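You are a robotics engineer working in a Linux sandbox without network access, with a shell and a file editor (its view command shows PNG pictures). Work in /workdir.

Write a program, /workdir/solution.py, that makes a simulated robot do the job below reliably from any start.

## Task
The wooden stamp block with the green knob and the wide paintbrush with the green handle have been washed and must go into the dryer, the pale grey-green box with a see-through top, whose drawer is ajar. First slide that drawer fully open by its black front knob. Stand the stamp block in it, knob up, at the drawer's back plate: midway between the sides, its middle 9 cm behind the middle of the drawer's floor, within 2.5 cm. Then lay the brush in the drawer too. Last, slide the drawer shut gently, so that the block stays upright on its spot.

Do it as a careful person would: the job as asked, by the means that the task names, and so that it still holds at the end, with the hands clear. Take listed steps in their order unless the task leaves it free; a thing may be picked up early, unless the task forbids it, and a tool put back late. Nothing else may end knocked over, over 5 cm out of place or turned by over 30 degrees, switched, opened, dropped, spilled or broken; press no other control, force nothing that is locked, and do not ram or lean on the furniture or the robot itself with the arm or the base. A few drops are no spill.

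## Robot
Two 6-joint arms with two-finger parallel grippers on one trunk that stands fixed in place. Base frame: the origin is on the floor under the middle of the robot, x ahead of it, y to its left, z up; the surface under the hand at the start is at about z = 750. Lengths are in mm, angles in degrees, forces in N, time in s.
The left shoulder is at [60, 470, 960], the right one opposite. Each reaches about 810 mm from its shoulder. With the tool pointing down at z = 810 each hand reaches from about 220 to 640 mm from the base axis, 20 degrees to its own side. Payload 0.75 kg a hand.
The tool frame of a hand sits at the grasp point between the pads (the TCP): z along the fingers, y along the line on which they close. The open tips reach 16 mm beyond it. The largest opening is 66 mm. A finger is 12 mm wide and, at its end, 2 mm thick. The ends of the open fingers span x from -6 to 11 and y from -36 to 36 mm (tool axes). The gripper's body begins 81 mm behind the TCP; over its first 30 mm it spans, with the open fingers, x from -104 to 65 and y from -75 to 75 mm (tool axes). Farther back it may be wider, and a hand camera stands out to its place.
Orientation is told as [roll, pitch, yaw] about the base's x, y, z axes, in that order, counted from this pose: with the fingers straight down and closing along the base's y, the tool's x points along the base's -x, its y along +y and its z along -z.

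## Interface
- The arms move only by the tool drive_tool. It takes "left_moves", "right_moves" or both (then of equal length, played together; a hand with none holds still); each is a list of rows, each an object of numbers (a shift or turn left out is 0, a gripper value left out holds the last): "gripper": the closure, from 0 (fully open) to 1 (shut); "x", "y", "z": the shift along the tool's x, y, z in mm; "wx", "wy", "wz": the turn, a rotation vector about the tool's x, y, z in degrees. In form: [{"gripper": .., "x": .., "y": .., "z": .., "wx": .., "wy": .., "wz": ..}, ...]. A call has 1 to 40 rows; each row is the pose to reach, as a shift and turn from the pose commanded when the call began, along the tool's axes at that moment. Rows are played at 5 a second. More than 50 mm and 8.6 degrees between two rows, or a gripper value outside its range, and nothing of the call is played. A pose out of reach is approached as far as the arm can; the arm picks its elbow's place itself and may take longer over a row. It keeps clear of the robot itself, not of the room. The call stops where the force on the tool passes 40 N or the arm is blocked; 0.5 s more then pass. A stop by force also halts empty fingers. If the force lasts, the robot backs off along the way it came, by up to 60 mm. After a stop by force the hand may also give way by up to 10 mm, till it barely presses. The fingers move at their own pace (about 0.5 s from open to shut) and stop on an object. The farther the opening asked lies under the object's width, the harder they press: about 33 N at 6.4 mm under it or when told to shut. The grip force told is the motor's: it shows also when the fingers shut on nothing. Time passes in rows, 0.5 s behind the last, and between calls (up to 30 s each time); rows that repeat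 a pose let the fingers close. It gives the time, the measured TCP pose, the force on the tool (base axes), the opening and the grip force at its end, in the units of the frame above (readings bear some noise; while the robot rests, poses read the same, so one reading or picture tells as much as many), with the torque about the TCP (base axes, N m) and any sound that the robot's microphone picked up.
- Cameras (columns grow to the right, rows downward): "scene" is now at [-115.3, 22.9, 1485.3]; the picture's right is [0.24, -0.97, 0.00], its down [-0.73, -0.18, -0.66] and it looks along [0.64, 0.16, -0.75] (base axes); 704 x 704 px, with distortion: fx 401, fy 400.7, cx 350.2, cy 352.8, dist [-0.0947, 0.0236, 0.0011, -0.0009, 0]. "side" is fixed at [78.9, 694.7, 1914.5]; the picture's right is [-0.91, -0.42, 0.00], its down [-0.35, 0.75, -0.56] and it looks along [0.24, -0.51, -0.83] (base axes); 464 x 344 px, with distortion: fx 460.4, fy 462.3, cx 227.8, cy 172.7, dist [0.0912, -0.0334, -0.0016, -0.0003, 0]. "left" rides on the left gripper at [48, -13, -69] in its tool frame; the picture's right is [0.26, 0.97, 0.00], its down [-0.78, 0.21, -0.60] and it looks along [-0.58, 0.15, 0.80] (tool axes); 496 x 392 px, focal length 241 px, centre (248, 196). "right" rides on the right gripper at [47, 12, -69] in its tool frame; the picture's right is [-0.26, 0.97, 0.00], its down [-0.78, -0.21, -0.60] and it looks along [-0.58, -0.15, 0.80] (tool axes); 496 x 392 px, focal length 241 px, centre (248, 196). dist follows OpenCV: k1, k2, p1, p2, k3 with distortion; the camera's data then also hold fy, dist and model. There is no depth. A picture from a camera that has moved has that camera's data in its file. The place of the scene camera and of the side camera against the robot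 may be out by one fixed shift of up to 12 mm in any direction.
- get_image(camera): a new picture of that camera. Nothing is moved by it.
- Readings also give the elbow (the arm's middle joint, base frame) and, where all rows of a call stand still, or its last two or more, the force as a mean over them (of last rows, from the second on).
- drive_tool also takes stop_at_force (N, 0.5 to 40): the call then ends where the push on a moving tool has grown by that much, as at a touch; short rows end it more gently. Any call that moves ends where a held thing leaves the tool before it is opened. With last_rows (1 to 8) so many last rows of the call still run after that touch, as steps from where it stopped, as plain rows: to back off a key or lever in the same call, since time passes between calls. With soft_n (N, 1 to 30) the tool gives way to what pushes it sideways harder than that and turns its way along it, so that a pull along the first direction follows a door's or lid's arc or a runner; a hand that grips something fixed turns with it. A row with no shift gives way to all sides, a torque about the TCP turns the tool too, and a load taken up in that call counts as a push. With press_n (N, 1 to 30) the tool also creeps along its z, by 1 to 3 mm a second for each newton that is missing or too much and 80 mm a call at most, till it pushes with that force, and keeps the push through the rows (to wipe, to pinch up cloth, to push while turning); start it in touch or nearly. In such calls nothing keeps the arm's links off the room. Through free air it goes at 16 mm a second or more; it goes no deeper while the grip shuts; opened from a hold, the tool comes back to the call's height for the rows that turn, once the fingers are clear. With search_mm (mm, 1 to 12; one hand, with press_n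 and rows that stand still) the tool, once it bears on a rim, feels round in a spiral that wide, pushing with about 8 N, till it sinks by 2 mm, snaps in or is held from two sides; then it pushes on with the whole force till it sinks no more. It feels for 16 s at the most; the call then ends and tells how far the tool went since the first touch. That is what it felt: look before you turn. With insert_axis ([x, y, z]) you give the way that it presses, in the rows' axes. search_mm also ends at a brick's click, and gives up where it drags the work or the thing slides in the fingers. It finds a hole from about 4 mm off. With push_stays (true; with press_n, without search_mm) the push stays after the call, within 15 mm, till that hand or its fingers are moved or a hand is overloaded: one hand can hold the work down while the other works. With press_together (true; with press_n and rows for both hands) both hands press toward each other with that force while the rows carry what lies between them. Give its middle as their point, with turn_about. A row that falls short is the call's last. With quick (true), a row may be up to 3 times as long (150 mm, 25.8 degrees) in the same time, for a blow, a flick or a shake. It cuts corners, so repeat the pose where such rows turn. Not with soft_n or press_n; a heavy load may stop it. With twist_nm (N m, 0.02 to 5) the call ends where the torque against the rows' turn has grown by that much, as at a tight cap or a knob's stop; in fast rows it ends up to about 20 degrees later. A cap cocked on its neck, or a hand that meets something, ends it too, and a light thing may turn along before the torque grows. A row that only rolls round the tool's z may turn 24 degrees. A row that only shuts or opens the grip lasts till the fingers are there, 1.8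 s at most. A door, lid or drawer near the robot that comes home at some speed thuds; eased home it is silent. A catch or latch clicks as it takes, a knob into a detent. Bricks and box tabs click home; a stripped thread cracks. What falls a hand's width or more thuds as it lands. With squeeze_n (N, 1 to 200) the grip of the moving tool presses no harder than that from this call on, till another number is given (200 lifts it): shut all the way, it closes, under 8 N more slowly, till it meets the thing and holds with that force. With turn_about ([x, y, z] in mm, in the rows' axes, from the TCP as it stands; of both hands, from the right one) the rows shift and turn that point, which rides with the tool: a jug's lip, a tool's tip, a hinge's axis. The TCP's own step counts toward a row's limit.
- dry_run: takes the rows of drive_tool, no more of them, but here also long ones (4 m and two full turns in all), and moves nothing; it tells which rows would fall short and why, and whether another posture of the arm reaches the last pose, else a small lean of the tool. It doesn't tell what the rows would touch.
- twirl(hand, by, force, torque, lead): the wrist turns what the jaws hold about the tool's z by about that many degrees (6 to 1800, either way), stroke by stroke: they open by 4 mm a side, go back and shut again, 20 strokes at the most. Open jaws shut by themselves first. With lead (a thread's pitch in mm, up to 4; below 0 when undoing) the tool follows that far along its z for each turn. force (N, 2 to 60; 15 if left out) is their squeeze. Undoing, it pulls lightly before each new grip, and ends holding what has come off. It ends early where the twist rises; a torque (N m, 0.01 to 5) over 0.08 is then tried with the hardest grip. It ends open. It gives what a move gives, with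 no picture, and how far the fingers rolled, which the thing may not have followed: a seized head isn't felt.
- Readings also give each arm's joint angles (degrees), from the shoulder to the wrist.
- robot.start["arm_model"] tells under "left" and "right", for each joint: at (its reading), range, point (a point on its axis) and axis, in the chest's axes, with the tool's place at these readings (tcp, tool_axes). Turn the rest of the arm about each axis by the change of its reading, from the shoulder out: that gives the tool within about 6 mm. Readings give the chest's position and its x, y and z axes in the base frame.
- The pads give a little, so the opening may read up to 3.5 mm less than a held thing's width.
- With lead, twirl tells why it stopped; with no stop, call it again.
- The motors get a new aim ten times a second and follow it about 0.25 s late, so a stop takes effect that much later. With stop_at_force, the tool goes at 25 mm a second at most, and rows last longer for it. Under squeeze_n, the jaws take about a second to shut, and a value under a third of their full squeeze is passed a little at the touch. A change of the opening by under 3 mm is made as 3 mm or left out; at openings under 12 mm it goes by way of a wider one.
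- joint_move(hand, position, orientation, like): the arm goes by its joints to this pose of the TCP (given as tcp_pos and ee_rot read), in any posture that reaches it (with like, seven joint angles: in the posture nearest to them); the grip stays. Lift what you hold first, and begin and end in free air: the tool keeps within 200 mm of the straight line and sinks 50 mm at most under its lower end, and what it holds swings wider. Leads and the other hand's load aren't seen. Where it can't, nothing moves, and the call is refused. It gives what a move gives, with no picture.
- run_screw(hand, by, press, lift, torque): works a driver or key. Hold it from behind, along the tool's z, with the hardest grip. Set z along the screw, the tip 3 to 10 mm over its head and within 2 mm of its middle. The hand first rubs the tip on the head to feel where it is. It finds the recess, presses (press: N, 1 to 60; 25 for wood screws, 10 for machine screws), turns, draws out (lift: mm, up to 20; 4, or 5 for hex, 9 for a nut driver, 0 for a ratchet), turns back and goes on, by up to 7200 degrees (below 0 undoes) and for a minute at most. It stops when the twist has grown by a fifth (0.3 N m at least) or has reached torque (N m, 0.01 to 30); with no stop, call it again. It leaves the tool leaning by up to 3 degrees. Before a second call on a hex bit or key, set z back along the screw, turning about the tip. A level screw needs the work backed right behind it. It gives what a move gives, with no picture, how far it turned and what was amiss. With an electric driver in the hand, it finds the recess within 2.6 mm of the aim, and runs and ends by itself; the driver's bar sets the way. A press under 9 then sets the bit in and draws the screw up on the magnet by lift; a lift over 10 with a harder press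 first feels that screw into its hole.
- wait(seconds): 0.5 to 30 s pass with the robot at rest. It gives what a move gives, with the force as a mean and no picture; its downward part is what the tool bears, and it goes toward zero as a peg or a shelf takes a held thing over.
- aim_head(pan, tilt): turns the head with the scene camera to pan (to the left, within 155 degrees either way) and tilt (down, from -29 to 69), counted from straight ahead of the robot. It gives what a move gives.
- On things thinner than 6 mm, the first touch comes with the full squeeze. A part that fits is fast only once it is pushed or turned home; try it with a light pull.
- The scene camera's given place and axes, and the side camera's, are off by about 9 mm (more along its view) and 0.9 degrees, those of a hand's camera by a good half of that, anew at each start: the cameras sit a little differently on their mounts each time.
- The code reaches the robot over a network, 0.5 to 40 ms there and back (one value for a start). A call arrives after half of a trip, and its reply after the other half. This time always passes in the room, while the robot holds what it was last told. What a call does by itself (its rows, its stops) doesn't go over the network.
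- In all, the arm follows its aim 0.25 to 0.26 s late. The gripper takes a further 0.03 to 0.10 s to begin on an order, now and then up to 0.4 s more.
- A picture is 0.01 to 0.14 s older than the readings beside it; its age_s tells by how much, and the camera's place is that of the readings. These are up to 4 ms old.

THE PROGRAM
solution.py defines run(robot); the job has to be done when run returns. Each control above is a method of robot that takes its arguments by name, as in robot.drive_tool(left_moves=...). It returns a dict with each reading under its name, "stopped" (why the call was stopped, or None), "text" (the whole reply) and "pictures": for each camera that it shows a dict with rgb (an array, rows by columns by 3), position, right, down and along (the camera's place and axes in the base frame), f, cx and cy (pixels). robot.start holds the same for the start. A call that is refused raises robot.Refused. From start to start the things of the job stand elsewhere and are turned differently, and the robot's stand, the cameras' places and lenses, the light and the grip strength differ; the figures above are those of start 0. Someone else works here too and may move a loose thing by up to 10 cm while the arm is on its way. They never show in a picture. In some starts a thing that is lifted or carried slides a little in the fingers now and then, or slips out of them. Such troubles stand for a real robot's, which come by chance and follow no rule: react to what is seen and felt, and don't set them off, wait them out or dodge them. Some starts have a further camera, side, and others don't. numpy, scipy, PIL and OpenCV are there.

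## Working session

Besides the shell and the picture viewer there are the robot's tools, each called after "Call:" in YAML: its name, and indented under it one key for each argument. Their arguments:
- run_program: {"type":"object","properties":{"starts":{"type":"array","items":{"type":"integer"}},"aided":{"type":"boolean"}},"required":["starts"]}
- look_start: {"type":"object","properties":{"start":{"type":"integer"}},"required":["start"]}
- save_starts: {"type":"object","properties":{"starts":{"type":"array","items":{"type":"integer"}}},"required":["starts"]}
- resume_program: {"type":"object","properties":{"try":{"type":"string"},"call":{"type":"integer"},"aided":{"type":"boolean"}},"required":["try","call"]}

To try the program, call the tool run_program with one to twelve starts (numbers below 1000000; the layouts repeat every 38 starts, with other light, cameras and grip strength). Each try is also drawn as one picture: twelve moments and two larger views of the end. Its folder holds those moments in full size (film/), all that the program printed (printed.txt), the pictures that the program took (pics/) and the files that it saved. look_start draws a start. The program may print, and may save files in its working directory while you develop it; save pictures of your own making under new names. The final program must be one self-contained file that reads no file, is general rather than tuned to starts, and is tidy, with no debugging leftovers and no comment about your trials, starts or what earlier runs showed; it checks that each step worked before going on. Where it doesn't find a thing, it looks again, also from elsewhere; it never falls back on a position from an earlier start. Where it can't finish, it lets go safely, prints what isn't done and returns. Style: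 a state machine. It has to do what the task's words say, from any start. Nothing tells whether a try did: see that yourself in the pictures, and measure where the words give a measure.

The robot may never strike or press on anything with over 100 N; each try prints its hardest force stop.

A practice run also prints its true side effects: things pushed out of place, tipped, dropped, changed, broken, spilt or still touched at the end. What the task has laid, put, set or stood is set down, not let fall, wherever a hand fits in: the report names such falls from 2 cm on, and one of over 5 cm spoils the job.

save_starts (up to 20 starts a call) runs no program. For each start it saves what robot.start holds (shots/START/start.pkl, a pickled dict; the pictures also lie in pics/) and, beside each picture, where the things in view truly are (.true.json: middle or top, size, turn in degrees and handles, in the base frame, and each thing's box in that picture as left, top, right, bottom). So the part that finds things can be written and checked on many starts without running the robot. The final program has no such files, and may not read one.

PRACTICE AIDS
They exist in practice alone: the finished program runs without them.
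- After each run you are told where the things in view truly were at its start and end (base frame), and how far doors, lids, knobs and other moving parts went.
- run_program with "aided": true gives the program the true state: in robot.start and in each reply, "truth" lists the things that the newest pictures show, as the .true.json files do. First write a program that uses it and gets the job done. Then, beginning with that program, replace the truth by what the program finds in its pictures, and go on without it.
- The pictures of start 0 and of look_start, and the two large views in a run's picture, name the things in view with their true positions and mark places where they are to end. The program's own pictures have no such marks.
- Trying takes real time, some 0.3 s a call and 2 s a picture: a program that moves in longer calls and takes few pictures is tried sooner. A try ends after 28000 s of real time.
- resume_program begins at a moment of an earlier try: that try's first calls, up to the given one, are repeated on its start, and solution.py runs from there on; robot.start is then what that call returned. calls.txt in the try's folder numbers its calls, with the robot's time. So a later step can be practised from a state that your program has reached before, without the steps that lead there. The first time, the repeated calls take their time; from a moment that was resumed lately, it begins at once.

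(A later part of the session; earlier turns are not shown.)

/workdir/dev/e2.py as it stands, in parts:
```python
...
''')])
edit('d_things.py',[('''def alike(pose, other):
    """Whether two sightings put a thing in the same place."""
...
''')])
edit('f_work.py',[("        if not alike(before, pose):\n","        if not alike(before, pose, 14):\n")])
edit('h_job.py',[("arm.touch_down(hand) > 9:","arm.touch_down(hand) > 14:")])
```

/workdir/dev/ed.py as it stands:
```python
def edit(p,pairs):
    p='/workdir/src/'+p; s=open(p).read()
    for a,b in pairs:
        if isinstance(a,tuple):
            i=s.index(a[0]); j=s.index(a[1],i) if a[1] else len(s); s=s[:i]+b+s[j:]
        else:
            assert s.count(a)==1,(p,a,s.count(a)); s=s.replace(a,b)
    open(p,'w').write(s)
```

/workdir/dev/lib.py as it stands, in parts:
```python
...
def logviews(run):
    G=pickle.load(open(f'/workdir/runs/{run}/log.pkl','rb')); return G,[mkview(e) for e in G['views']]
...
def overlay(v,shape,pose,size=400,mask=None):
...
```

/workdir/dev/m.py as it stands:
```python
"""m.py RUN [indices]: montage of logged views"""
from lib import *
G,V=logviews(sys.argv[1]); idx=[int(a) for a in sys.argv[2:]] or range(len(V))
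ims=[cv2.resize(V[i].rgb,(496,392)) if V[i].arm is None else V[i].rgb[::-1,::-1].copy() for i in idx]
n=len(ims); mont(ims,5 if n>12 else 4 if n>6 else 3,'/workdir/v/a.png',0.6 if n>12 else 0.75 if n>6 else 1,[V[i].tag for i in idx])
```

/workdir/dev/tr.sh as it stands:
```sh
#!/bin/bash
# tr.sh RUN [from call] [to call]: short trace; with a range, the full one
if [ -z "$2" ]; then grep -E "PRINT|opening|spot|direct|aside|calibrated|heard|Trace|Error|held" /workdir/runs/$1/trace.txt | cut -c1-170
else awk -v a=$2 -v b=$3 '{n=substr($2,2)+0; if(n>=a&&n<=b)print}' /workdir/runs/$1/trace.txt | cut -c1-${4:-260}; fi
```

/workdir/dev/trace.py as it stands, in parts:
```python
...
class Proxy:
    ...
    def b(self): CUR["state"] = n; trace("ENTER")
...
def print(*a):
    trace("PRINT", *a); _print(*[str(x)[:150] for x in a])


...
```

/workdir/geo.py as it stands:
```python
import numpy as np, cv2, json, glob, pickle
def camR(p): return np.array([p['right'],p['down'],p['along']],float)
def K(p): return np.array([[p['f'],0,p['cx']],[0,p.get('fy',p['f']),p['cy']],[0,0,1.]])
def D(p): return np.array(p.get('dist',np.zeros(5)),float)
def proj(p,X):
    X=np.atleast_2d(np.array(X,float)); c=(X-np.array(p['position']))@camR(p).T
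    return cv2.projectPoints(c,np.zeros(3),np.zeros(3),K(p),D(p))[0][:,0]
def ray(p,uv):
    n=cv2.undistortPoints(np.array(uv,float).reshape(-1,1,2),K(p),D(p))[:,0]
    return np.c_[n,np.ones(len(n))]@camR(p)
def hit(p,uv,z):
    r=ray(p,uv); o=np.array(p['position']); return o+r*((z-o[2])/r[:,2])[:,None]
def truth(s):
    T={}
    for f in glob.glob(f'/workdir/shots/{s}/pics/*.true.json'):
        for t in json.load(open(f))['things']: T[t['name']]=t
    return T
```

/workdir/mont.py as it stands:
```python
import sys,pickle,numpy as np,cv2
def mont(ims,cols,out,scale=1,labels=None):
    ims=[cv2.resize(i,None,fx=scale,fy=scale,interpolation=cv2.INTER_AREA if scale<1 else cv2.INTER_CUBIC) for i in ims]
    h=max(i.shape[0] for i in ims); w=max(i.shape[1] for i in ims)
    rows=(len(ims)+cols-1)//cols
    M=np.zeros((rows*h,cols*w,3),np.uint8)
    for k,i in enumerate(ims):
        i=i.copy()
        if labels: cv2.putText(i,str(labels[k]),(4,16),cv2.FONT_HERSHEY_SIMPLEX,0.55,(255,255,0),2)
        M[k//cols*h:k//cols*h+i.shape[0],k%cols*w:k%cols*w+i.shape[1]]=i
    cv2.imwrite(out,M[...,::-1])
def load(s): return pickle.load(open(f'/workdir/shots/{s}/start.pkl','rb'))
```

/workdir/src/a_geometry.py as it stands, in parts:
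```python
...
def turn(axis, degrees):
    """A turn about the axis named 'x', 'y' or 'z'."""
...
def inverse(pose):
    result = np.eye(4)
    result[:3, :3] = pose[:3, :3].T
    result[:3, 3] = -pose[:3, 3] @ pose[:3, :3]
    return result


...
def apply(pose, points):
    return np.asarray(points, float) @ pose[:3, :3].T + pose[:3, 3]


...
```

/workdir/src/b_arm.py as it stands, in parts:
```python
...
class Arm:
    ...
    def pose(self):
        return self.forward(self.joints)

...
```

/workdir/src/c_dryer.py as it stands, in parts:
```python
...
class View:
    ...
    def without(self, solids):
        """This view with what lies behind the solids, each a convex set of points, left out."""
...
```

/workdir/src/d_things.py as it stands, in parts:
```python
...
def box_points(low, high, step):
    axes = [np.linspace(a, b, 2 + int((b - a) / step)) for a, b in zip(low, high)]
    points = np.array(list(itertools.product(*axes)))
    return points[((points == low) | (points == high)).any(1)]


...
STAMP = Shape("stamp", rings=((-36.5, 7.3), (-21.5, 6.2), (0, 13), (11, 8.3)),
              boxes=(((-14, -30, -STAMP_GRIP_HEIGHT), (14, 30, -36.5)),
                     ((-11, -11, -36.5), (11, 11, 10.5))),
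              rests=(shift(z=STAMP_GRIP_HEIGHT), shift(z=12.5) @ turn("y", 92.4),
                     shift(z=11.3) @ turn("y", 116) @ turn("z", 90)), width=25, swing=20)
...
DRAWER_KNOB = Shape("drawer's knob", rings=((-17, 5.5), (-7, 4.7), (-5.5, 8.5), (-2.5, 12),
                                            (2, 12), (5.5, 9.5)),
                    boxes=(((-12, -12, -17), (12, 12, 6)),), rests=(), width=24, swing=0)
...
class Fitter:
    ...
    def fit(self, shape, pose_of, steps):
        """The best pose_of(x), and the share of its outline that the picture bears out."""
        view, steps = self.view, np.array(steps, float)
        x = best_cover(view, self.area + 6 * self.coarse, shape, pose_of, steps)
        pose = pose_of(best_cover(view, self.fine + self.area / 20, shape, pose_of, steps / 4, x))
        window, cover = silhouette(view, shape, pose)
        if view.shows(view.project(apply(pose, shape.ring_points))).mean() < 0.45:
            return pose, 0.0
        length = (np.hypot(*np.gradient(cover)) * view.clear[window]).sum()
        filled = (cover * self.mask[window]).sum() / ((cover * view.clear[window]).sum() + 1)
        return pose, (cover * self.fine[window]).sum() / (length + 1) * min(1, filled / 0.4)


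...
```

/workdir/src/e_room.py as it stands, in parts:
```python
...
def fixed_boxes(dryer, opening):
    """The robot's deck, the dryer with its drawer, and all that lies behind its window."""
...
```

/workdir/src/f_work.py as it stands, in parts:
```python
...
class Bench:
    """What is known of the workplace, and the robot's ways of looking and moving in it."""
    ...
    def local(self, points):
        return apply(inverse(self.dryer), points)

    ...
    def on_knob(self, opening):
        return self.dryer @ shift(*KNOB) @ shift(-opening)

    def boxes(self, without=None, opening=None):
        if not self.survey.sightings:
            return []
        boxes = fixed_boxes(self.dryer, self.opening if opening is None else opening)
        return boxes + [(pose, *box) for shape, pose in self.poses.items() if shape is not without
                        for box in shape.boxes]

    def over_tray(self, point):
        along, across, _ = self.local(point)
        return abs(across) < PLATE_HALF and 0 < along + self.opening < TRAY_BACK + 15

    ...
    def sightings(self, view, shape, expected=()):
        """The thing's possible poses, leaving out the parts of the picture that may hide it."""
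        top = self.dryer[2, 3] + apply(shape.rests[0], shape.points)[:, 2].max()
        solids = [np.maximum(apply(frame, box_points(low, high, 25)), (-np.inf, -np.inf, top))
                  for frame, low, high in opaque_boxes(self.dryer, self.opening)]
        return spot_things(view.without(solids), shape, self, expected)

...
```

Call:
run_program:
  starts: [90,93,96,99,26,107]
  aided: true

```text
start 90: the program ran to its end; ended at 454 s after 179 calls; force stops 0; side effects: stamp tipped; stamp was dropped, not set down; rubber stamp was let fall 5 cm into its place; picture: runs/020_start90/film.png
truly, at the start (base frame, mm): dryer drawer middle [636.0, 135.0, 782.0], slid to 50.0 (shut 0.0, open 205.0); rubber stamp middle [282.0, 130.0, 783.0], turned -90.0 degrees; dryer tray top [682.0, 135.0, 765.0], turned -90.0 degrees; wide brush middle [368.0, -35.0, 756.0], turned -12.0 degrees; gesso cup middle [520.0, -70.0, 771.0], turned -90.0 degrees; gesso pump middle [659.0, -165.0, 923.0], slid to -0.0 (shut 0.0, open 13.0); mixing cup middle [620.0, -65.0, 771.0], turned -90.0 degrees; practice canvas board middle [535.0, -295.0, 752.0], turned -86.0 degrees; gesso bottle middle [670.0, -165.0, 820.0], turned -90.0 degrees
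truly, at the end (base frame, mm): dryer drawer middle [482.0, 136.0, 782.0], slid to 204.8 (shut 0.0, open 205.0); rubber stamp middle [593.0, 225.0, 781.0], turned 160.0 degrees; dryer tray top [527.0, 135.0, 765.0], turned -90.0 degrees; wide brush middle [368.0, -35.0, 756.0], turned -12.0 degrees; paint rag middle [292.0, -655.0, 751.0], its own corners [[200.0, -589.0, 751.0], [230.0, -747.0, 753.0], [384.0, -722.0, 753.0], [359.0, -564.0, 751.0]], 100% lying open; wheel head middle [535.0, -480.0, 789.0], turned to -0.0 degrees (shut 0.0, open 360.0); banding wheel middle [535.0, -480.0, 765.0], turned -90.0 degrees; half-done ring painting middle [490.0, -685.0, 752.0], turned -96.0 degrees
truly, parts that move: dryer drawer slides from 0 (shut) to 205 (open) mm: 50 at the start, 50 to 205 on the way, 204.8 at the end; gesso pump slides from 0 (shut) to 13 (open) mm: -0 at the start, -0 to -0 on the way, -0 at the end; wheel head turns from 0 (shut) to 360 (open) degrees: -0 at the start, -0 to -0 on the way, -0 at the end; dryer dial turns from 0 (shut) to 180 (open) degrees: 0 at the start, 0 to 0 on the way, 0 at the end; mixer power button slides from 0 (shut) to 2 (open) mm: -0 at the start, -0 to -0 on the way, -0 at the end; dryer fan turns from 0 (shut) to 360 (open) degrees: 0 at the start, 0 to 0 on the way, -0 at the end; mixer cup slides from 0 (shut) to 4 (open) mm: -0 at the start, -0 to -0 on the way, -0 at the end; mixer counterweight turns from 0 (shut) to 360 (open) degrees: 0 at the start, 0 to 0 on the way, 0 at the end
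Could not set a thing down: test stop
Could not set a thing down: test drop
Could not pick a thing up: the stamp is no longer there
Could not pick a thing up: the stamp is no longer there
Could not pick a thing up: the stamp is no longer there
Could not pick a thing up: the stamp is no longer there
Could not pick a thing up: the stamp is no longer there
Not done: stand the stamp at the back plate; lay the brush in the drawer; slide the drawer shut; see that the stamp still stands; take the hands clear

start 93: the program ran to its end; ended at 199 s after 85 calls; force stops 0; side effects: none; picture: runs/020_start93/film.png
truly, at the start (base frame, mm): dryer drawer middle [687.0, 135.0, 782.0], slid to 50.0 (shut 0.0, open 205.0); rubber stamp middle [382.0, 140.0, 783.0], turned -90.0 degrees; dryer tray top [732.0, 135.0, 765.0], turned -90.0 degrees; wide brush middle [476.0, 61.0, 756.0], turned -117.0 degrees; gesso cup middle [570.0, -70.0, 771.0], turned -90.0 degrees; gesso pump middle [709.0, -165.0, 923.0], slid to -0.0 (shut 0.0, open 13.0); mixing cup middle [670.0, -65.0, 771.0], turned -90.0 degrees; practice canvas board middle [585.0, -295.0, 752.0], turned -86.0 degrees; gesso bottle middle [720.0, -165.0, 820.0], turned -90.0 degrees
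truly, at the end (base frame, mm): dryer drawer middle [660.0, 135.0, 782.0], slid to 76.9 (shut 0.0, open 205.0); rubber stamp middle [382.0, 140.0, 783.0], turned -90.0 degrees; dryer tray top [705.0, 135.0, 765.0], turned -90.0 degrees; wide brush middle [566.0, 49.0, 784.0], turned -103.0 degrees; paint rag middle [342.0, -655.0, 751.0], its own corners [[250.0, -589.0, 751.0], [280.0, -747.0, 753.0], [434.0, -722.0, 753.0], [409.0, -564.0, 751.0]], 100% lying open; wheel head middle [585.0, -480.0, 789.0], turned to -0.0 degrees (shut 0.0, open 360.0)
truly, parts that move: dryer drawer slides from 0 (shut) to 205 (open) mm: 50 at the start, 48.4 to 82.7 on the way, 76.9 at the end; gesso pump slides from 0 (shut) to 13 (open) mm: -0 at the start, -0 to -0 on the way, -0 at the end; wheel head turns from 0 (shut) to 360 (open) degrees: -0 at the start, -0 to -0 on the way, -0 at the end; mixer power button slides from 0 (shut) to 2 (open) mm: -0 at the start, -0 to -0 on the way, -0 at the end; mixer cup slides from 0 (shut) to 4 (open) mm: -0 at the start, -0 to -0 on the way, -0 at the end; mixer counterweight turns from 0 (shut) to 360 (open) degrees: 0 at the start, 0 to 0 on the way, 0 at the end; dryer dial turns from 0 (shut) to 180 (open) degrees: 0 at the start, 0 to 0 on the way, 0 at the end
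Could not pick a thing up: the brush is no longer there
Could not set a thing down: test stop
Could not clear the drawer's way: no hand can take the brush where it lies
Could not clear the drawer's way: no hand can take the brush where it lies
Could not clear the drawer's way: no hand can take the brush where it lies
Could not clear the drawer's way: no hand can take the brush where it lies
Could not clear the drawer's way: no hand can take the brush where it lies
Not done: clear the drawer's way; slide the drawer open; stand the stamp at the back plate; lay the brush in the drawer; slide the drawer shut; see th

start 96: the program ran to its end; ended at 477 s after 270 calls; force stops 0; side effects: none; picture: runs/020_start96/film.png
truly, at the start (base frame, mm): dryer drawer middle [687.0, 185.0, 782.0], slid to 50.0 (shut 0.0, open 205.0); rubber stamp middle [373.0, 192.0, 783.0], turned -90.0 degrees; dryer tray top [732.0, 185.0, 765.0], turned -90.0 degrees; wide brush middle [353.0, -119.0, 756.0], turned 26.0 degrees; gesso cup middle [570.0, -20.0, 771.0], turned -90.0 degrees; gesso pump middle [709.0, -115.0, 923.0], slid to -0.0 (shut 0.0, open 13.0); mixing cup middle [670.0, -15.0, 771.0], turned -90.0 degrees; practice canvas board middle [585.0, -245.0, 752.0], turned -86.0 degrees; gesso bottle middle [720.0, -115.0, 820.0], turned -90.0 degrees
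truly, at the end (base frame, mm): dryer drawer middle [736.0, 185.0, 782.0], slid to -0.0 (shut 0.0, open 205.0); rubber stamp middle [862.0, 179.0, 800.0], turned -95.0 degrees; dryer tray top [782.0, 185.0, 765.0], turned -90.0 degrees; wide brush middle [765.0, 187.0, 773.0], turned 90.0 degrees; paint rag middle [342.0, -605.0, 751.0], its own corners [[250.0, -539.0, 751.0], [280.0, -697.0, 753.0], [434.0, -672.0, 753.0], [409.0, -514.0, 751.0]], 100% lying open
truly, parts that move: dryer drawer slides from 0 (shut) to 205 (open) mm: 50 at the start, -0 to 205 on the way, -0 at the end; gesso pump slides from 0 (shut) to 13 (open) mm: -0 at the start, -0 to -0 on the way, -0 at the end; wheel head turns from 0 (shut) to 360 (open) degrees: -0 at the start, -0 to -0 on the way, -0 at the end; mixer power button slides from 0 (shut) to 2 (open) mm: -0 at the start, -0 to -0 on the way, -0 at the end; mixer cup slides from 0 (shut) to 4 (open) mm: -0 at the start, -0 to -0 on the way, -0 at the end; mixer counterweight turns from 0 (shut) to 360 (open) degrees: 0 at the start, 0 to 0 on the way, 0 at the end; dryer dial turns from 0 (shut) to 180 (open) degrees: 0 at the start, 0 to 0 on the way, 0 at the end; dryer fan turns from 0 (shut) to 360 (open) degrees: 0 at the start, -0.1 to 0 on the way, -0 at the end
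Could not set a thing down: test stop
Could not set a thing down: test drop
Could not set a thing down: test stop
Could not set a thing down: test drop
Done: the stamp stands on its spot and the brush lies in the shut drawer.

start 99: the program ran to its end; ended at 549 s after 306 calls; force stops 0; side effects: none; picture: runs/020_start99/film.png
truly, at the start (base frame, mm): dryer drawer middle [687.0, 185.0, 782.0], slid to 50.0 (shut 0.0, open 205.0); rubber stamp middle [350.0, 200.0, 783.0], turned -90.0 degrees; dryer tray top [732.0, 185.0, 765.0], turned -90.0 degrees; wide brush middle [300.0, -41.0, 756.0], turned -21.0 degrees; gesso cup middle [570.0, -20.0, 771.0], turned -90.0 degrees; gesso pump middle [709.0, -115.0, 923.0], slid to -0.0 (shut 0.0, open 13.0); mixing cup middle [670.0, -15.0, 771.0], turned -90.0 degrees; practice canvas board middle [585.0, -245.0, 752.0], turned -86.0 degrees; gesso bottle middle [720.0, -115.0, 820.0], turned -90.0 degrees
truly, at the end (base frame, mm): dryer drawer middle [736.0, 185.0, 782.0], slid to -0.0 (shut 0.0, open 205.0); rubber stamp middle [860.0, 186.0, 800.0], turned 101.0 degrees; dryer tray top [782.0, 185.0, 765.0], turned -90.0 degrees; wide brush middle [764.0, 188.0, 773.0], turned -90.0 degrees; paint rag middle [342.0, -605.0, 751.0], its own corners [[250.0, -539.0, 751.0], [280.0, -697.0, 753.0], [434.0, -672.0, 753.0], [409.0, -514.0, 751.0]], 100% lying open; half-done ring painting middle [540.0, -635.0, 752.0], turned -96.0 degrees; wheel head middle [585.0, -430.0, 789.0], turned to -0.0 degrees (shut 0.0, open 360.0)
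truly, parts that move: dryer drawer slides from 0 (shut) to 205 (open) mm: 50 at the start, -0 to 205 on the way, -0 at the end; gesso pump slides from 0 (shut) to 13 (open) mm: -0 at the start, -0 to -0 on the way, -0 at the end; wheel head turns from 0 (shut) to 360 (open) degrees: -0 at the start, -0 to -0 on the way, -0 at the end; mixer power button slides from 0 (shut) to 2 (open) mm: -0 at the start, -0 to -0 on the way, -0 at the end; dryer dial turns from 0 (shut) to 180 (open) degrees: 0 at the start, 0 to 0 on the way, 0 at the end; dryer fan turns from 0 (shut) to 360 (open) degrees: 0 at the start, -0.1 to 0 on the way, -0.1 at the end; mixer cup slides from 0 (shut) to 4 (open) mm: -0 at the start, -0 to -0 on the way, -0 at the end; mixer counterweight turns from 0 (shut) to 360 (open) degrees: 0 at the start, 0 to 0 on the way, 0 at the end
Could not set a thing down: test stop
Could not set a thing down: test drop
Could not set a thing down: test stop
Could not set a thing down: test drop
Could not pick a thing up: the brush is no longer there
Done: the stamp stands on its spot and the brush lies in the shut drawer.

start 26: the program ran to its end; ended at 448 s after 283 calls; force stops 0; side effects: none; picture: runs/020_start26/film.png
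truly, at the start (base frame, mm): dryer drawer middle [637.0, 185.0, 782.0], slid to 50.0 (shut 0.0, open 205.0); rubber stamp middle [327.0, 220.0, 783.0], turned -90.0 degrees; dryer tray top [682.0, 185.0, 765.0], turned -90.0 degrees; wide brush middle [326.0, 93.0, 756.0], turned -151.0 degrees; gesso cup middle [520.0, -20.0, 771.0], turned -90.0 degrees; gesso pump middle [659.0, -115.0, 923.0], slid to -0.0 (shut 0.0, open 13.0); mixing cup middle [620.0, -15.0, 771.0], turned -90.0 degrees; gesso bottle middle [670.0, -115.0, 820.0], turned -90.0 degrees; practice canvas board middle [535.0, -245.0, 752.0], turned -86.0 degrees
truly, at the end (base frame, mm): dryer drawer middle [686.0, 185.0, 782.0], slid to -0.0 (shut 0.0, open 205.0); rubber stamp middle [815.0, 188.0, 800.0], turned -90.0 degrees; dryer tray top [732.0, 185.0, 765.0], turned -90.0 degrees; wide brush middle [689.0, 185.0, 773.0], turned -90.0 degrees; paint rag middle [292.0, -605.0, 751.0], its own corners [[200.0, -539.0, 751.0], [230.0, -697.0, 753.0], [384.0, -672.0, 753.0], [359.0, -514.0, 751.0]], 100% lying open; wheel head middle [535.0, -430.0, 789.0], turned to -0.0 degrees (shut 0.0, open 360.0); half-done ring painting middle [490.0, -635.0, 752.0], turned -96.0 degrees; banding wheel middle [535.0, -430.0, 765.0], turned -90.0 degrees
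truly, parts that move: dryer drawer slides from 0 (shut) to 205 (open) mm: 50 at the start, -0 to 205 on the way, -0 at the end; gesso pump slides from 0 (shut) to 13 (open) mm: -0 at the start, -0 to -0 on the way, -0 at the end; wheel head turns from 0 (shut) to 360 (open) degrees: -0 at the start, -0 to -0 on the way, -0 at the end; mixer power button slides from 0 (shut) to 2 (open) mm: -0 at the start, -0 to -0 on the way, -0 at the end; mixer cup slides from 0 (shut) to 4 (open) mm: -0 at the start, -0 to -0 on the way, -0 at the end; mixer counterweight turns from 0 (shut) to 360 (open) degrees: 0 at the start, 0 to 0 on the way, 0 at the end; dryer dial turns from 0 (shut) to 180 (open) degrees: 0 at the start, 0 to 0 on the way, 0 at the end; dryer fan turns from 0 (shut) to 360 (open) degrees: 0 at the start, 0 to 0 on the way, -0 at the end
Could not set a thing down: test stop
Could not set a thing down: test drop
Could not set a thing down: test stop
Could not set a thing down: test drop
Done: the stamp stands on its spot and the brush lies in the shut drawer.

start 107: the program ran to its end; ended at 783 s after 348 calls; force stops 0; side effects: stamp tipped; stamp on the floor; stamp was dropped, not set down; picture: runs/020_start107/film.png
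truly, at the start (base frame, mm): dryer drawer middle [637.0, 185.0, 782.0], slid to 50.0 (shut 0.0, open 205.0); rubber stamp middle [286.0, 202.0, 783.0], turned -90.0 degrees; dryer tray top [682.0, 185.0, 765.0], turned -90.0 degrees; wide brush middle [269.0, -99.0, 756.0], turned 35.0 degrees; gesso cup middle [520.0, -20.0, 771.0], turned -90.0 degrees; gesso pump middle [659.0, -115.0, 923.0], slid to -0.0 (shut 0.0, open 13.0); mixing cup middle [620.0, -15.0, 771.0], turned -90.0 degrees; gesso bottle middle [670.0, -115.0, 820.0], turned -90.0 degrees; practice canvas board middle [535.0, -245.0, 752.0], turned -86.0 degrees
truly, at the end (base frame, mm): dryer drawer middle [482.0, 185.0, 782.0], slid to 204.7 (shut 0.0, open 205.0); rubber stamp middle [389.0, 1255.0, 14.0], turned -41.0 degrees; dryer tray top [527.0, 185.0, 765.0], turned -90.0 degrees; wide brush middle [269.0, -99.0, 756.0], turned 35.0 degrees; paint rag middle [292.0, -605.0, 751.0], its own corners [[200.0, -539.0, 751.0], [230.0, -697.0, 753.0], [384.0, -672.0, 753.0], [359.0, -514.0, 751.0]], 100% lying open; wheel head middle [535.0, -430.0, 789.0], turned to -0.0 degrees (shut 0.0, open 360.0); half-done ring painting middle [490.0, -635.0, 752.0], turned -96.0 degrees; banding wheel middle [535.0, -430.0, 765.0], turned -90.0 degrees
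truly, parts that move: dryer drawer slides from 0 (shut) to 205 (open) mm: 50 at the start, 49.8 to 205 on the way, 204.7 at the end; gesso pump slides from 0 (shut) to 13 (open) mm: -0 at the start, -0 to -0 on the way, -0 at the end; wheel head turns from 0 (shut) to 360 (open) degrees: -0 at the start, -0 to -0 on the way, -0 at the end; mixer power button slides from 0 (shut) to 2 (open) mm: -0 at the start, -0 to -0 on the way, -0 at the end; dryer dial turns from 0 (shut) to 180 (open) degrees: 0 at the start, 0 to 0 on the way, 0 at the end; dryer fan turns from 0 (shut) to 360 (open) degrees: 0 at the start, 0 to 0 on the way, -0 at the end; mixer cup slides from 0 (shut) to 4 (open) mm: -0 at the start, -0 to -0 on the way, -0 at the end; mixer counterweight turns from 0 (shut) to 360 (open) degrees: 0 at the start, 0 to 0 on the way, 0 at the end
Could not set a thing down: test stop
Could not set a thing down: test drop
Could not pick a thing up: the stamp is no longer there
Could not pick a thing up: the stamp is no longer there
Could not pick a thing up: the stamp is no longer there
Could not pick a thing up: the stamp is no longer there
Could not stand the stamp at the back plate: the stamp is not to be found
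Could not stand the stamp at the back plate: the stamp is not to be found
Could not pick a thing up: the stamp is no longer there
Not done: stand the stamp at the back plate; lay the brush in the drawer; slide the drawer shut; see that the stamp still stands; take the hands clear
```

```bash
cd /workdir && bash dev/tr.sh 020_start93 26 62 190 | cut -c8- | grep -v "line err" | head -70; bash dev/tr.sh 020_start90 | cut -c8-150 | sed -n 10,32p; grep -E "look" runs/020_start90/trace.txt | awk '{printf "%s:%s:%s ", $2,$5,substr($3,1,2)}'
```

```text
c26  CLEAR_WAY     l 20  [433.7  58.7 861. ] F [-12.1  16.9   0.9] w 65.9 0.1 
c27  CLEAR_WAY   look 10 left
c27  CLEAR_WAY      grades [0.91, 0.74, -0.11]
c27  CLEAR_WAY   spot brush [-118.8  -93.5    5.8] up0.02 hx-115 hz-115 [553.2  34.4 754.6]
c28  CLEAR_WAY     l 24  [ 244.7  526.1 1070.9] F [9.9 1.1 5. ] w 65.9 0.1 
c29  CLEAR_WAY   look 11 scene
c29  CLEAR_WAY   aside 28.5 3s ('left', '[-370.   -60.     5.8] up0.02 hx90 hz90')
c29  PICK_UP     ENTER
c30  PICK_UP       l 29  [518.1  61.3 828.7] F [-12.1  13.3   3. ] w 65.9 0.0 
c31  PICK_UP     look 12 left
c31  PICK_UP        grades [0.75, 0.74, 0.51]
c31  PICK_UP     spot brush [-118.4  -92.7    5.8] up0.02 hx-114 hz-114 [553.5  35.2 754.6]
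c32  PICK_UP       l 5  [532.7  54.1 794.6] F [-16.   14.6   4.3] w 65.9 0.1 
c33  PICK_UP     look 13 left
c33  PICK_UP        grades [0.76, 0.76, 0.5]
c33  PICK_UP     spot brush [-119.1  -93.4    5.8] up0.02 hx-114 hz-114 [552.8  34.5 754.6]
c34  PICK_UP       l 3 g0.52 [533.2  54.1 794.6] F [-15.8  14.6   3.7] w 32.0 0.0 
c35  PICK_UP       l 5  [548.6  46.1 778.4] F [-18.8  19.    3.1] w 32.0 0.1 
c36  PICK_UP       l 2  [548.9  45.  772.1] F [ 1.  -3.9  8.2] w 32.0 0.0 
c37  PICK_UP       l 1  [549.   44.9 772.1] F [-0.3 -0.6 10.5] w 32.4 0.7 
c38  PICK_UP       l 1  [549.1  44.9 772.1] F [-4.6  2.7 12.6] w 32.4 1.6 
c38  PICK_UP     felt True
c39  PICK_UP       l 1  [549.1  44.9 772. ] F [ 2.7 -2.9  9.4] w 32.4 1.3 
c39  PICK_UP     touched 5.0
c40  PICK_UP       l 3 g0.74 [548.8  45.6 770.7] F [-1.   0.3  4.2] w 17.2 0.1 
c41  PICK_UP       l 1  [548.6  45.7 768.9] F [-1.6  0.2  7.1] w 17.6 0.5 
c42  PICK_UP       l 1  [548.9  45.5 768.9] F [ 4.1 -4.9  9.7] w 17.6 1.6 
c43  PICK_UP       l 1  [549.1  45.4 768.9] F [-4.7  2.4 11.7] w 17.9 2.0 
c43  PICK_UP     felt True
c44  PICK_UP       l 1  [549.1  45.3 769. ] F [ 1.  -2.6  2.6] w 17.6 0.1 
c45  PICK_UP       l 4 g1.00 [549.8  45.4 768.4] F [-9.4  8.4  5.5] w 10.5 33.0 
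c46  PICK_UP       l 8  [549.4  44.  840.6] F [ 0.9 -0.3 -7.9] w 10.5 32.8 
c47  PICK_UP     look 14 left
c47  SET_DOWN    ENTER
c48  SET_DOWN      l 25  [444.2  56.1 841.1] F [ 15.6 -16.5  -4.3] w 10.5 33.2 
c48  SET_DOWN    PRINT STOP brush [-230.2  -78.4   91.8]
c48  SET_DOWN    PRINT Could not set a thing down: test stop
c48  RECOVER     ENTER
c49  RECOVER     look 15 left
c49  SET_DOWN    ENTER
c50  SET_DOWN      joint_move 
c51  SET_DOWN      l 33  [548.9  43.1 840.1] F [ 4.3 -6.9  6.4] w 10.9 33.3 
c51  SET_DOWN    carried peak 208
c52  SET_DOWN    look 16 left
c53  SET_DOWN      l 6  [546.7  42.2 791.7] F [ 5.1 -7.9  5.5] w 10.9 32.8 
c54  SET_DOWN      l 2  [547.6  42.1 791.4] F [ 14.9 -17.2   4.5] w 10.9 33.1 
c55  SET_DOWN      l 2  [546.9  42.9 791.8] F [-4.6 -0.7  0.6] w 10.9 32.8 
c56  SET_DOWN      l 2  [550.5  46.8 792.4] F [ 11.1 -16.4  -3.6] w 10.9 33.1 
c57  SET_DOWN      l 3  [553.   45.8 792.3] F [-6.6  5.  10.2] w 10.5 32.3 
c58  SET_DOWN      l 5  [556.   41.2 791.3] F [-16.1  16.7  18.2] w 10.9 32.7 
c59  SET_DOWN      l 1  [556.2  40.7 791.2] F [-15.3  16.4  19.8] w 10.9 33.0 
c60  SET_DOWN      l 1  [557.2  39.9 791. ] F [-13.   15.   20.4] w 10.9 32.7 
c60  SET_DOWN    felt True
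c61  SET_DOWN      l 1  [557.3  39.6 790.9] F [11.3 -9.5  6.5] w 10.9 33.3 
c62  SET_DOWN    look 17 left
c62  SET_DOWN    touched 21.5
c43  PICK_UP     spot stamp [-341.5   -6.8   55.6] up1.00 hx1 hz0 [276.2 123.8 805.5]
c45  PICK_UP     spot stamp [-340.9   -7.7   55.6] up1.00 hx1 hz0 [276.8 122.9 805.5]
c52  SET_DOWN    PRINT STOP stamp [-30.8   0.6 134.3]
c52  SET_DOWN    PRINT Could not set a thing down: test stop
c73  STAND_STAMP opening 206.1
c75  STAND_STAMP spot stamp [-341.9   -4.3   55.4] up1.00 hx-0 hz34 [275.8 126.3 805.3]
c75  STAND_STAMP direct 9.6 1s [-19.    0.   72.5] up1.00 hx-168 hz0
c77  STAND_STAMP aside 8.8 9s ('left', '[-340.    30.    55.5] up1.00 hx90 hz0')
c80  PICK_UP     spot stamp [-341.2   -5.8   55.5] up1.00 hx-0 hz0 [276.6 124.8 805.5]
c82  PICK_UP     spot stamp [-341.    -5.7   55.5] up1.00 hx1 hz0 [276.7 124.8 805.5]
c88  SET_DOWN    PRINT DROP stamp [-131.2   -0.5  129.3]
c90  SET_DOWN    PRINT Could not set a thing down: test drop
c94  STAND_STAMP opening 205.9
c96  STAND_STAMP spot stamp False False
c98  STAND_STAMP spot stamp [-247.3 -172.6   12.5] up-0.04 hx8 hz-172 [368.7 -43.  762.5]
c98  STAND_STAMP direct 5.0 0s [-19.    0.   72.5] up1.00 hx-12 hz0
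c100 PICK_UP     spot stamp False False
c100 PICK_UP     PRINT Could not pick a thing up: the stamp is no longer there
c104 STAND_STAMP opening 205.9
c106 STAND_STAMP spot stamp False False
c108 STAND_STAMP spot stamp False False
c112 STAND_STAMP spot stamp False False
c114 STAND_STAMP spot stamp False False
c5:0:FI c7:1:CL c9:2:CL c11:3:CL c13:4:CL c15:5:CL c17:6:CL c19:7:CL c21:8:OP c36:9:OP c38:10:ST c40:11:ST c43:12:PI c45:13:PI c50:14:PI c53:15:RE c57:16:SE c67:17:SE c73:18:ST c75:19:ST c77:20:ST c80:21:PI c82:22:PI c87:23:PI c94:24:ST c96:25:ST c98:26:ST c100:27:PI c104:28:ST c106:29:ST c108:30:ST c110:31:ST c112:32:ST c114:33:ST c116:34:ST c118:35:ST c120:36:ST c122:37:ST c124:38:ST c126:39:ST c128:40:ST c130:41:ST c132:42:ST c134:43:ST c136:44:ST c138:45:ST c140:46:ST c141:47:ST c143:48:PI c147:49:ST c149:50:ST c151:51:ST c152:52:ST c154:53:PI c158:54:ST c160:55:ST c162:56:ST c163:57:ST c165:58:PI c169:59:ST c171:60:ST c173:61:ST c174:62:ST c176:63:PI 
```

```bash
cd /workdir && bash dev/tr.sh 020_start90 | cut -c8-150 | grep -v "False False" | sed -n 26,50p; cd dev; python3 m.py 020_start90 25 26 27 28 29 30; cp ../v/a.png ../v/b.png; python3 m.py 020_start93 14 16 17; cd ..; python3 -c "
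import cv2,numpy as np
a=cv2.imread('v/a.png');b=cv2.imread('v/b.png');cv2.imwrite('v/a.png',np.vstack([a,b]))"
```

```text
c104 STAND_STAMP opening 205.9
c138 STAND_STAMP spot stamp [-19.7 111.1  29.5] up-0.04 hx-114 hz66 [599.4 238.2 779.5]
c138 STAND_STAMP direct 98.0 0s [-19.    0.   72.5] up1.00 hx12 hz0
c141 STAND_STAMP aside 81.2 17s ('left', '[-340.    30.    12.5] up-0.04 hx90 hz-90')
c143 PICK_UP     PRINT Could not pick a thing up: the stamp is no longer there
c147 STAND_STAMP opening 206.5
c149 STAND_STAMP spot stamp [-22.2 111.4  29.5] up-0.04 hx-111 hz69 [596.9 238.5 779.5]
c149 STAND_STAMP direct 103.4 0s [-19.    0.   72.5] up1.00 hx12 hz0
c152 STAND_STAMP aside 75.3 21s ('left', '[-370.    30.    12.5] up-0.04 hx90 hz-90')
c154 PICK_UP     PRINT Could not pick a thing up: the stamp is no longer there
c158 STAND_STAMP opening 206.5
c160 STAND_STAMP spot stamp [-22.4 110.6  29.5] up-0.04 hx-111 hz69 [596.6 237.7 779.5]
c160 STAND_STAMP direct inf 0s None
c163 STAND_STAMP aside 68.8 18s ('left', '[-370.    30.    12.5] up-0.04 hx90 hz-90')
c165 PICK_UP     PRINT Could not pick a thing up: the stamp is no longer there
c169 STAND_STAMP opening 206.4
c171 STAND_STAMP spot stamp [-21.8 111.7  29.5] up-0.04 hx-111 hz69 [597.3 238.8 779.5]
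c171 STAND_STAMP direct 105.1 0s [-19.    0.   72.5] up1.00 hx12 hz0
c174 STAND_STAMP aside 84.4 20s ('left', '[-370.    30.    12.5] up-0.04 hx90 hz-90')
c176 PICK_UP     PRINT Could not pick a thing up: the stamp is no longer there
c176 GIVE_UP     PRINT Not done: stand the stamp at the back plate; lay the brush in the drawer; slide the drawer shut; see that the stamp stil
```

View /workdir/v/a.png

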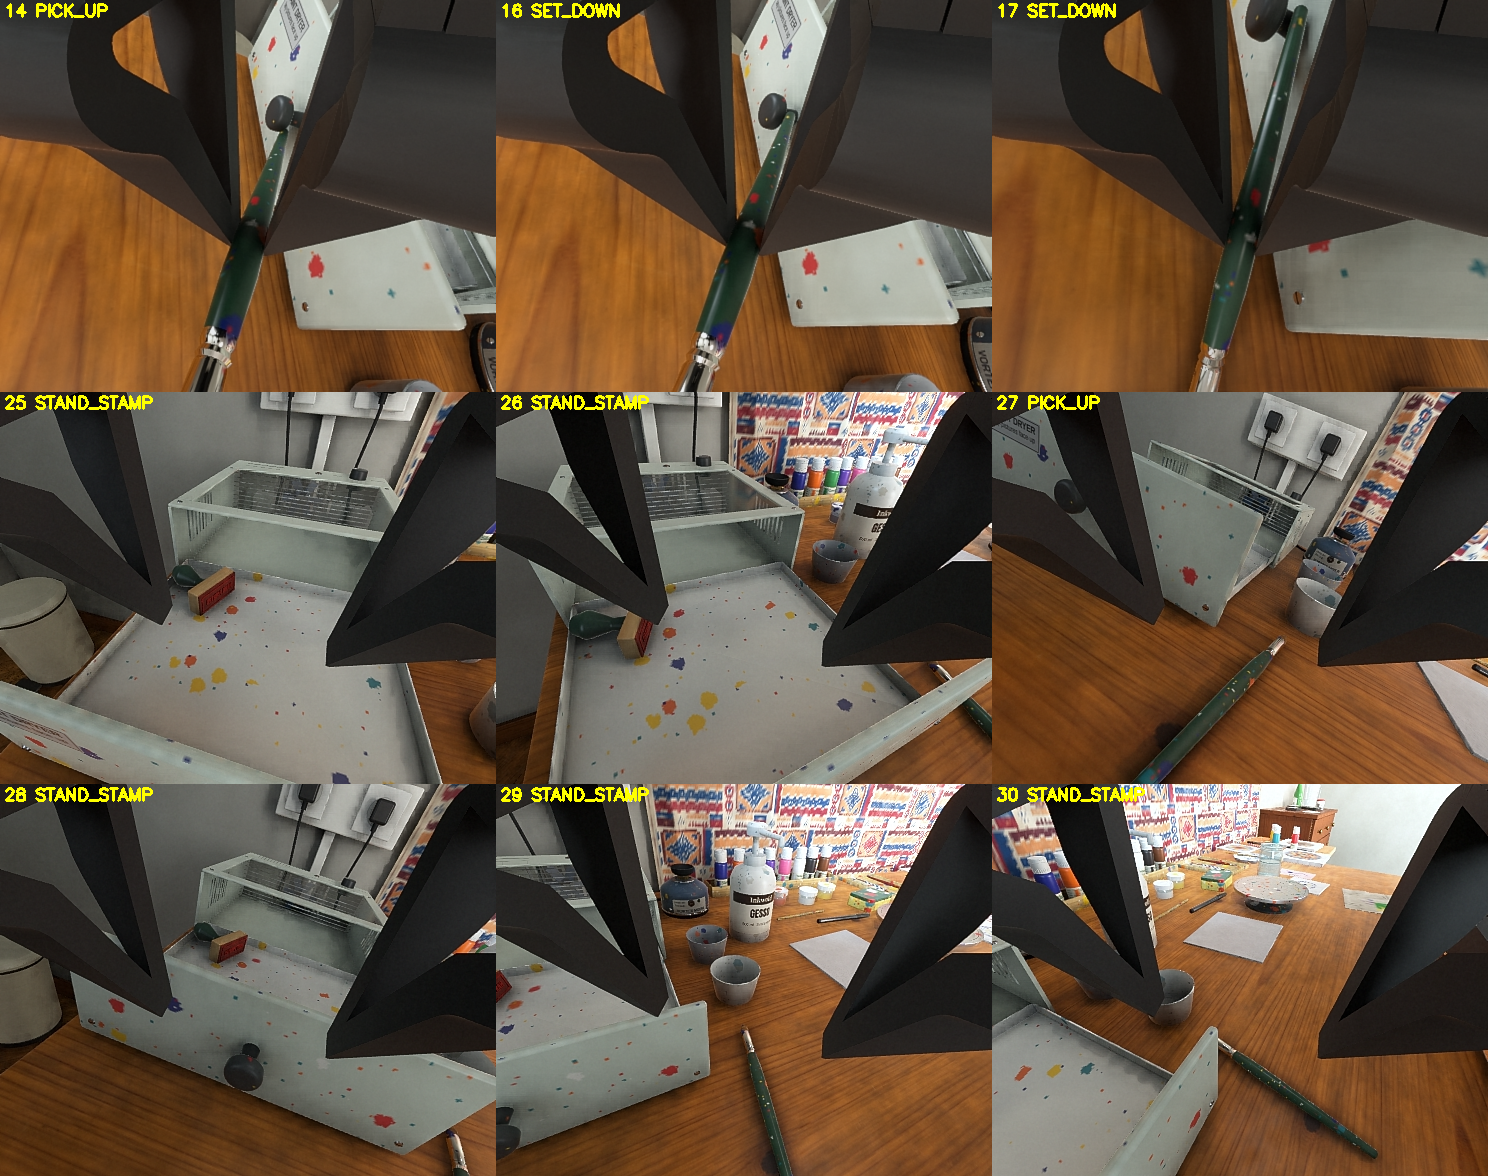

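```bash
cd /workdir/dev && cat > ly.py <<'EOF'
from lib import *
ims=[];tags=[]
for a in sys.argv[1:]:
    run,idx=a.split(':'); G,V=logviews(run)
    for i in map(int,idx.split(',')):
        v,e=V[i],G['views'][i]; v.pose=e['pose0']
        b=Bench.__new__(Bench); b.survey=types.SimpleNamespace(dryer=lambda:e['dryer']); b.opening=e['opening']; b.poses={}
        exp=[e['poses']['stamp']] if 'stamp' in e['poses'] else []
        f=b.sightings(v,STAMP,exp)
        t=[t for t in e['truth'] or [] if t['name']=='rubber stamp']
        print(run,i,[(round(g,2),b.local(p[:3,3]).round(),round(p[2,2],2)) for g,p in f[:3]], t and (t[0].get('tilt'),t[0].get('foot_top_z')))
        ims.append(overlay(v,STAMP,f[0][1],370)); tags.append('%d %.2f'%(i,f[0][0]))
mont(ims,4,'/workdir/v/a.png',1,tags)
EOF
grep -E "c(67|72|79|84|96) .*look" ../runs/016_start29/trace.txt | awk '{print $2,$5}'; python3 ly.py 020_start90:25,26,48,53 016_start29:$(grep -E "c(67|72|84|96) .*look" ../runs/016_start29/trace.txt | awk '{printf "%s%s",s,$5;s=","}')
```

```text
c67 19
c72 22
c79 24
c84 27
c96 32
020_start90 25 [(np.float64(0.68), array([-20., 111.,  30.]), np.float64(-0.04)), (np.float64(0.66), array([-20., 111.,  28.]), np.float64(-0.44)), (np.float64(0.44), array([-22., 107.,  30.]), np.float64(-0.04))] (91, [766.0, 795.0])
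020_start90 26 [(np.float64(0.74), array([-247., -173.,   12.]), np.float64(-0.04)), (np.float64(0.63), array([-240., -175.,   11.]), np.float64(-0.44)), (np.float64(0.57), array([-20., 110.,  28.]), np.float64(-0.44))] (91, [766.0, 795.0])
020_start90 48 [(np.float64(0.51), array([-23., 111.,  30.]), np.float64(-0.04)), (np.float64(0.49), array([-23., 110.,  28.]), np.float64(-0.44)), (np.float64(0.45), array([-23., 111.,  30.]), np.float64(-0.04))] (91, [766.0, 795.0])
020_start90 53 [(np.float64(0.5), array([-22., 110.,  28.]), np.float64(-0.44)), (np.float64(0.45), array([-23., 110.,  30.]), np.float64(-0.04)), (np.float64(0.44), array([-23., 110.,  30.]), np.float64(-0.04))] (91, [766.0, 795.0])
016_start29 19 [(np.float64(0.77), array([-14., 155.,  12.]), np.float64(-0.04)), (np.float64(0.67), array([-13., 155.,  11.]), np.float64(-0.44)), (np.float64(0.45), array([ -9., 143.,  11.]), np.float64(-0.44))] (116, [747.0, 811.0])
016_start29 22 [(np.float64(0.66), array([-18., 166.,  30.]), np.float64(-0.04)), (np.float64(0.53), array([-18., 160.,  28.]), np.float64(-0.44)), (np.float64(0.53), array([-18., 165.,  28.]), np.float64(-0.44))] (116, [747.0, 811.0])
016_start29 27 [(np.float64(0.64), array([-19., 169.,  30.]), np.float64(-0.04)), (np.float64(0.56), array([-14., 146.,  11.]), np.float64(-0.44)), (np.float64(0.54), array([-19., 168.,  28.]), np.float64(-0.44))] (116, [747.0, 811.0])
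016_start29 32 [(np.float64(0.72), array([-15., 157.,  12.]), np.float64(-0.04)), (np.float64(0.68), array([-15., 152.,  11.]), np.float64(-0.44)), (np.float64(0.47), array([-16., 153.,  11.]), np.float64(-0.44))] (116, [747.0, 811.0])
```

View /workdir/v/a.png

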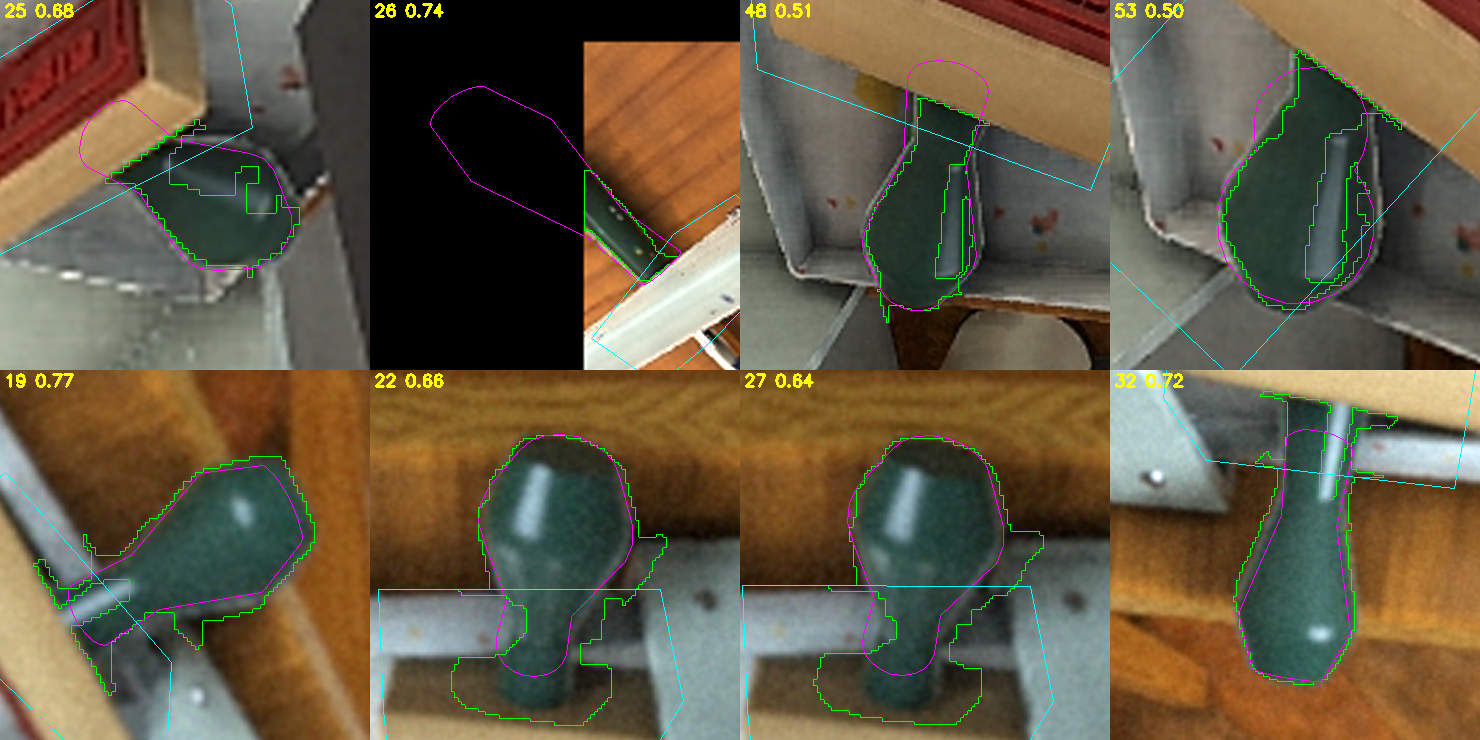

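```bash
cd /workdir/dev && cat > e3.py <<'EOF'
from ed import edit
edit('f_work.py',[(("        boxes = fixed_boxes(self.dryer, self.opening if opening","    def over_tray"),'''        opening = self.opening if opening is None else opening
        poses = {DRAWER_KNOB: self.on_knob(opening) @ turn("y", -90), **self.poses}
        return fixed_boxes(self.dryer, opening) + [
            (pose, *box) for shape, pose in poses.items() if shape is not without
            for box in shape.boxes]

''')])
edit('d_things.py',[('''            return pose, 0.0
        length =''','''            return pose, 0.0
        if shape is STAMP and apply(inverse(pose), view.pose[:3, 3])[2] < shape.rings[0][0]:
            view = view.without([apply(pose, box_points(*shape.boxes[0], np.inf))])
        length ='''),
])
EOF
python3 e3.py; python3 ly.py 020_start90:25,26,48,53 | sed 's/np.float64//g; s/array//g'; cp /tmp/p1.txt /tmp/q1.txt; cp /tmp/p2.txt /tmp/q2.txt; (python3 plan.py $(seq 0 18) > /tmp/p1.txt 2>&1 & python3 plan.py $(seq 19 37) > /tmp/p2.txt 2>&1; wait); diff <(cat /tmp/q1.txt /tmp/q2.txt | sed 's/ [0-9]*s$//') <(cat /tmp/p1.txt /tmp/p2.txt | sed 's/ [0-9]*s$//') | cut -c1-150
```

```text
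020_start90 25 [((2.7), ([-20., 111.,  28.]), (-0.44)), ((1.18), ([-20., 111.,  30.]), (-0.04)), ((0.44), ([-22., 107.,  30.]), (-0.04))] (91, [766.0, 795.0])
020_start90 26 [((2.74), ([-240., -175.,   11.]), (-0.44)), ((1.29), ([-20., 110.,  28.]), (-0.44)), ((1.03), ([-247., -173.,   12.]), (-0.04))] (91, [766.0, 795.0])
020_start90 48 [((9.45), ([-23., 110.,  28.]), (-0.44)), ((0.81), ([-23., 111.,  30.]), (-0.04)), ((0.75), ([-23., 111.,  30.]), (-0.04))] (91, [766.0, 795.0])
020_start90 53 [((3.31), ([-22., 110.,  28.]), (-0.44)), ((0.82), ([-23., 110.,  30.]), (-0.04)), ((0.8), ([-23., 110.,  30.]), (-0.04))] (91, [766.0, 795.0])
19c19
< 18 ASIDE brush 0.5 l->[-340. -180.] tilt 10/-0 hd 90; open lean 20 roll -10 | stamp 8.4 l->[-19.   0.] tilt 33/-15 hd 5 | brush 0.2 l->[-134.   15.]
---
> 18 ASIDE brush 0.5 l->[-340. -180.] tilt 10/-0 hd 90; open lean 20 roll -10 | stamp 8.7 l->[-13.   0.] tilt 33/-15 hd 8 | brush 0.2 l->[-134.   15.]
```

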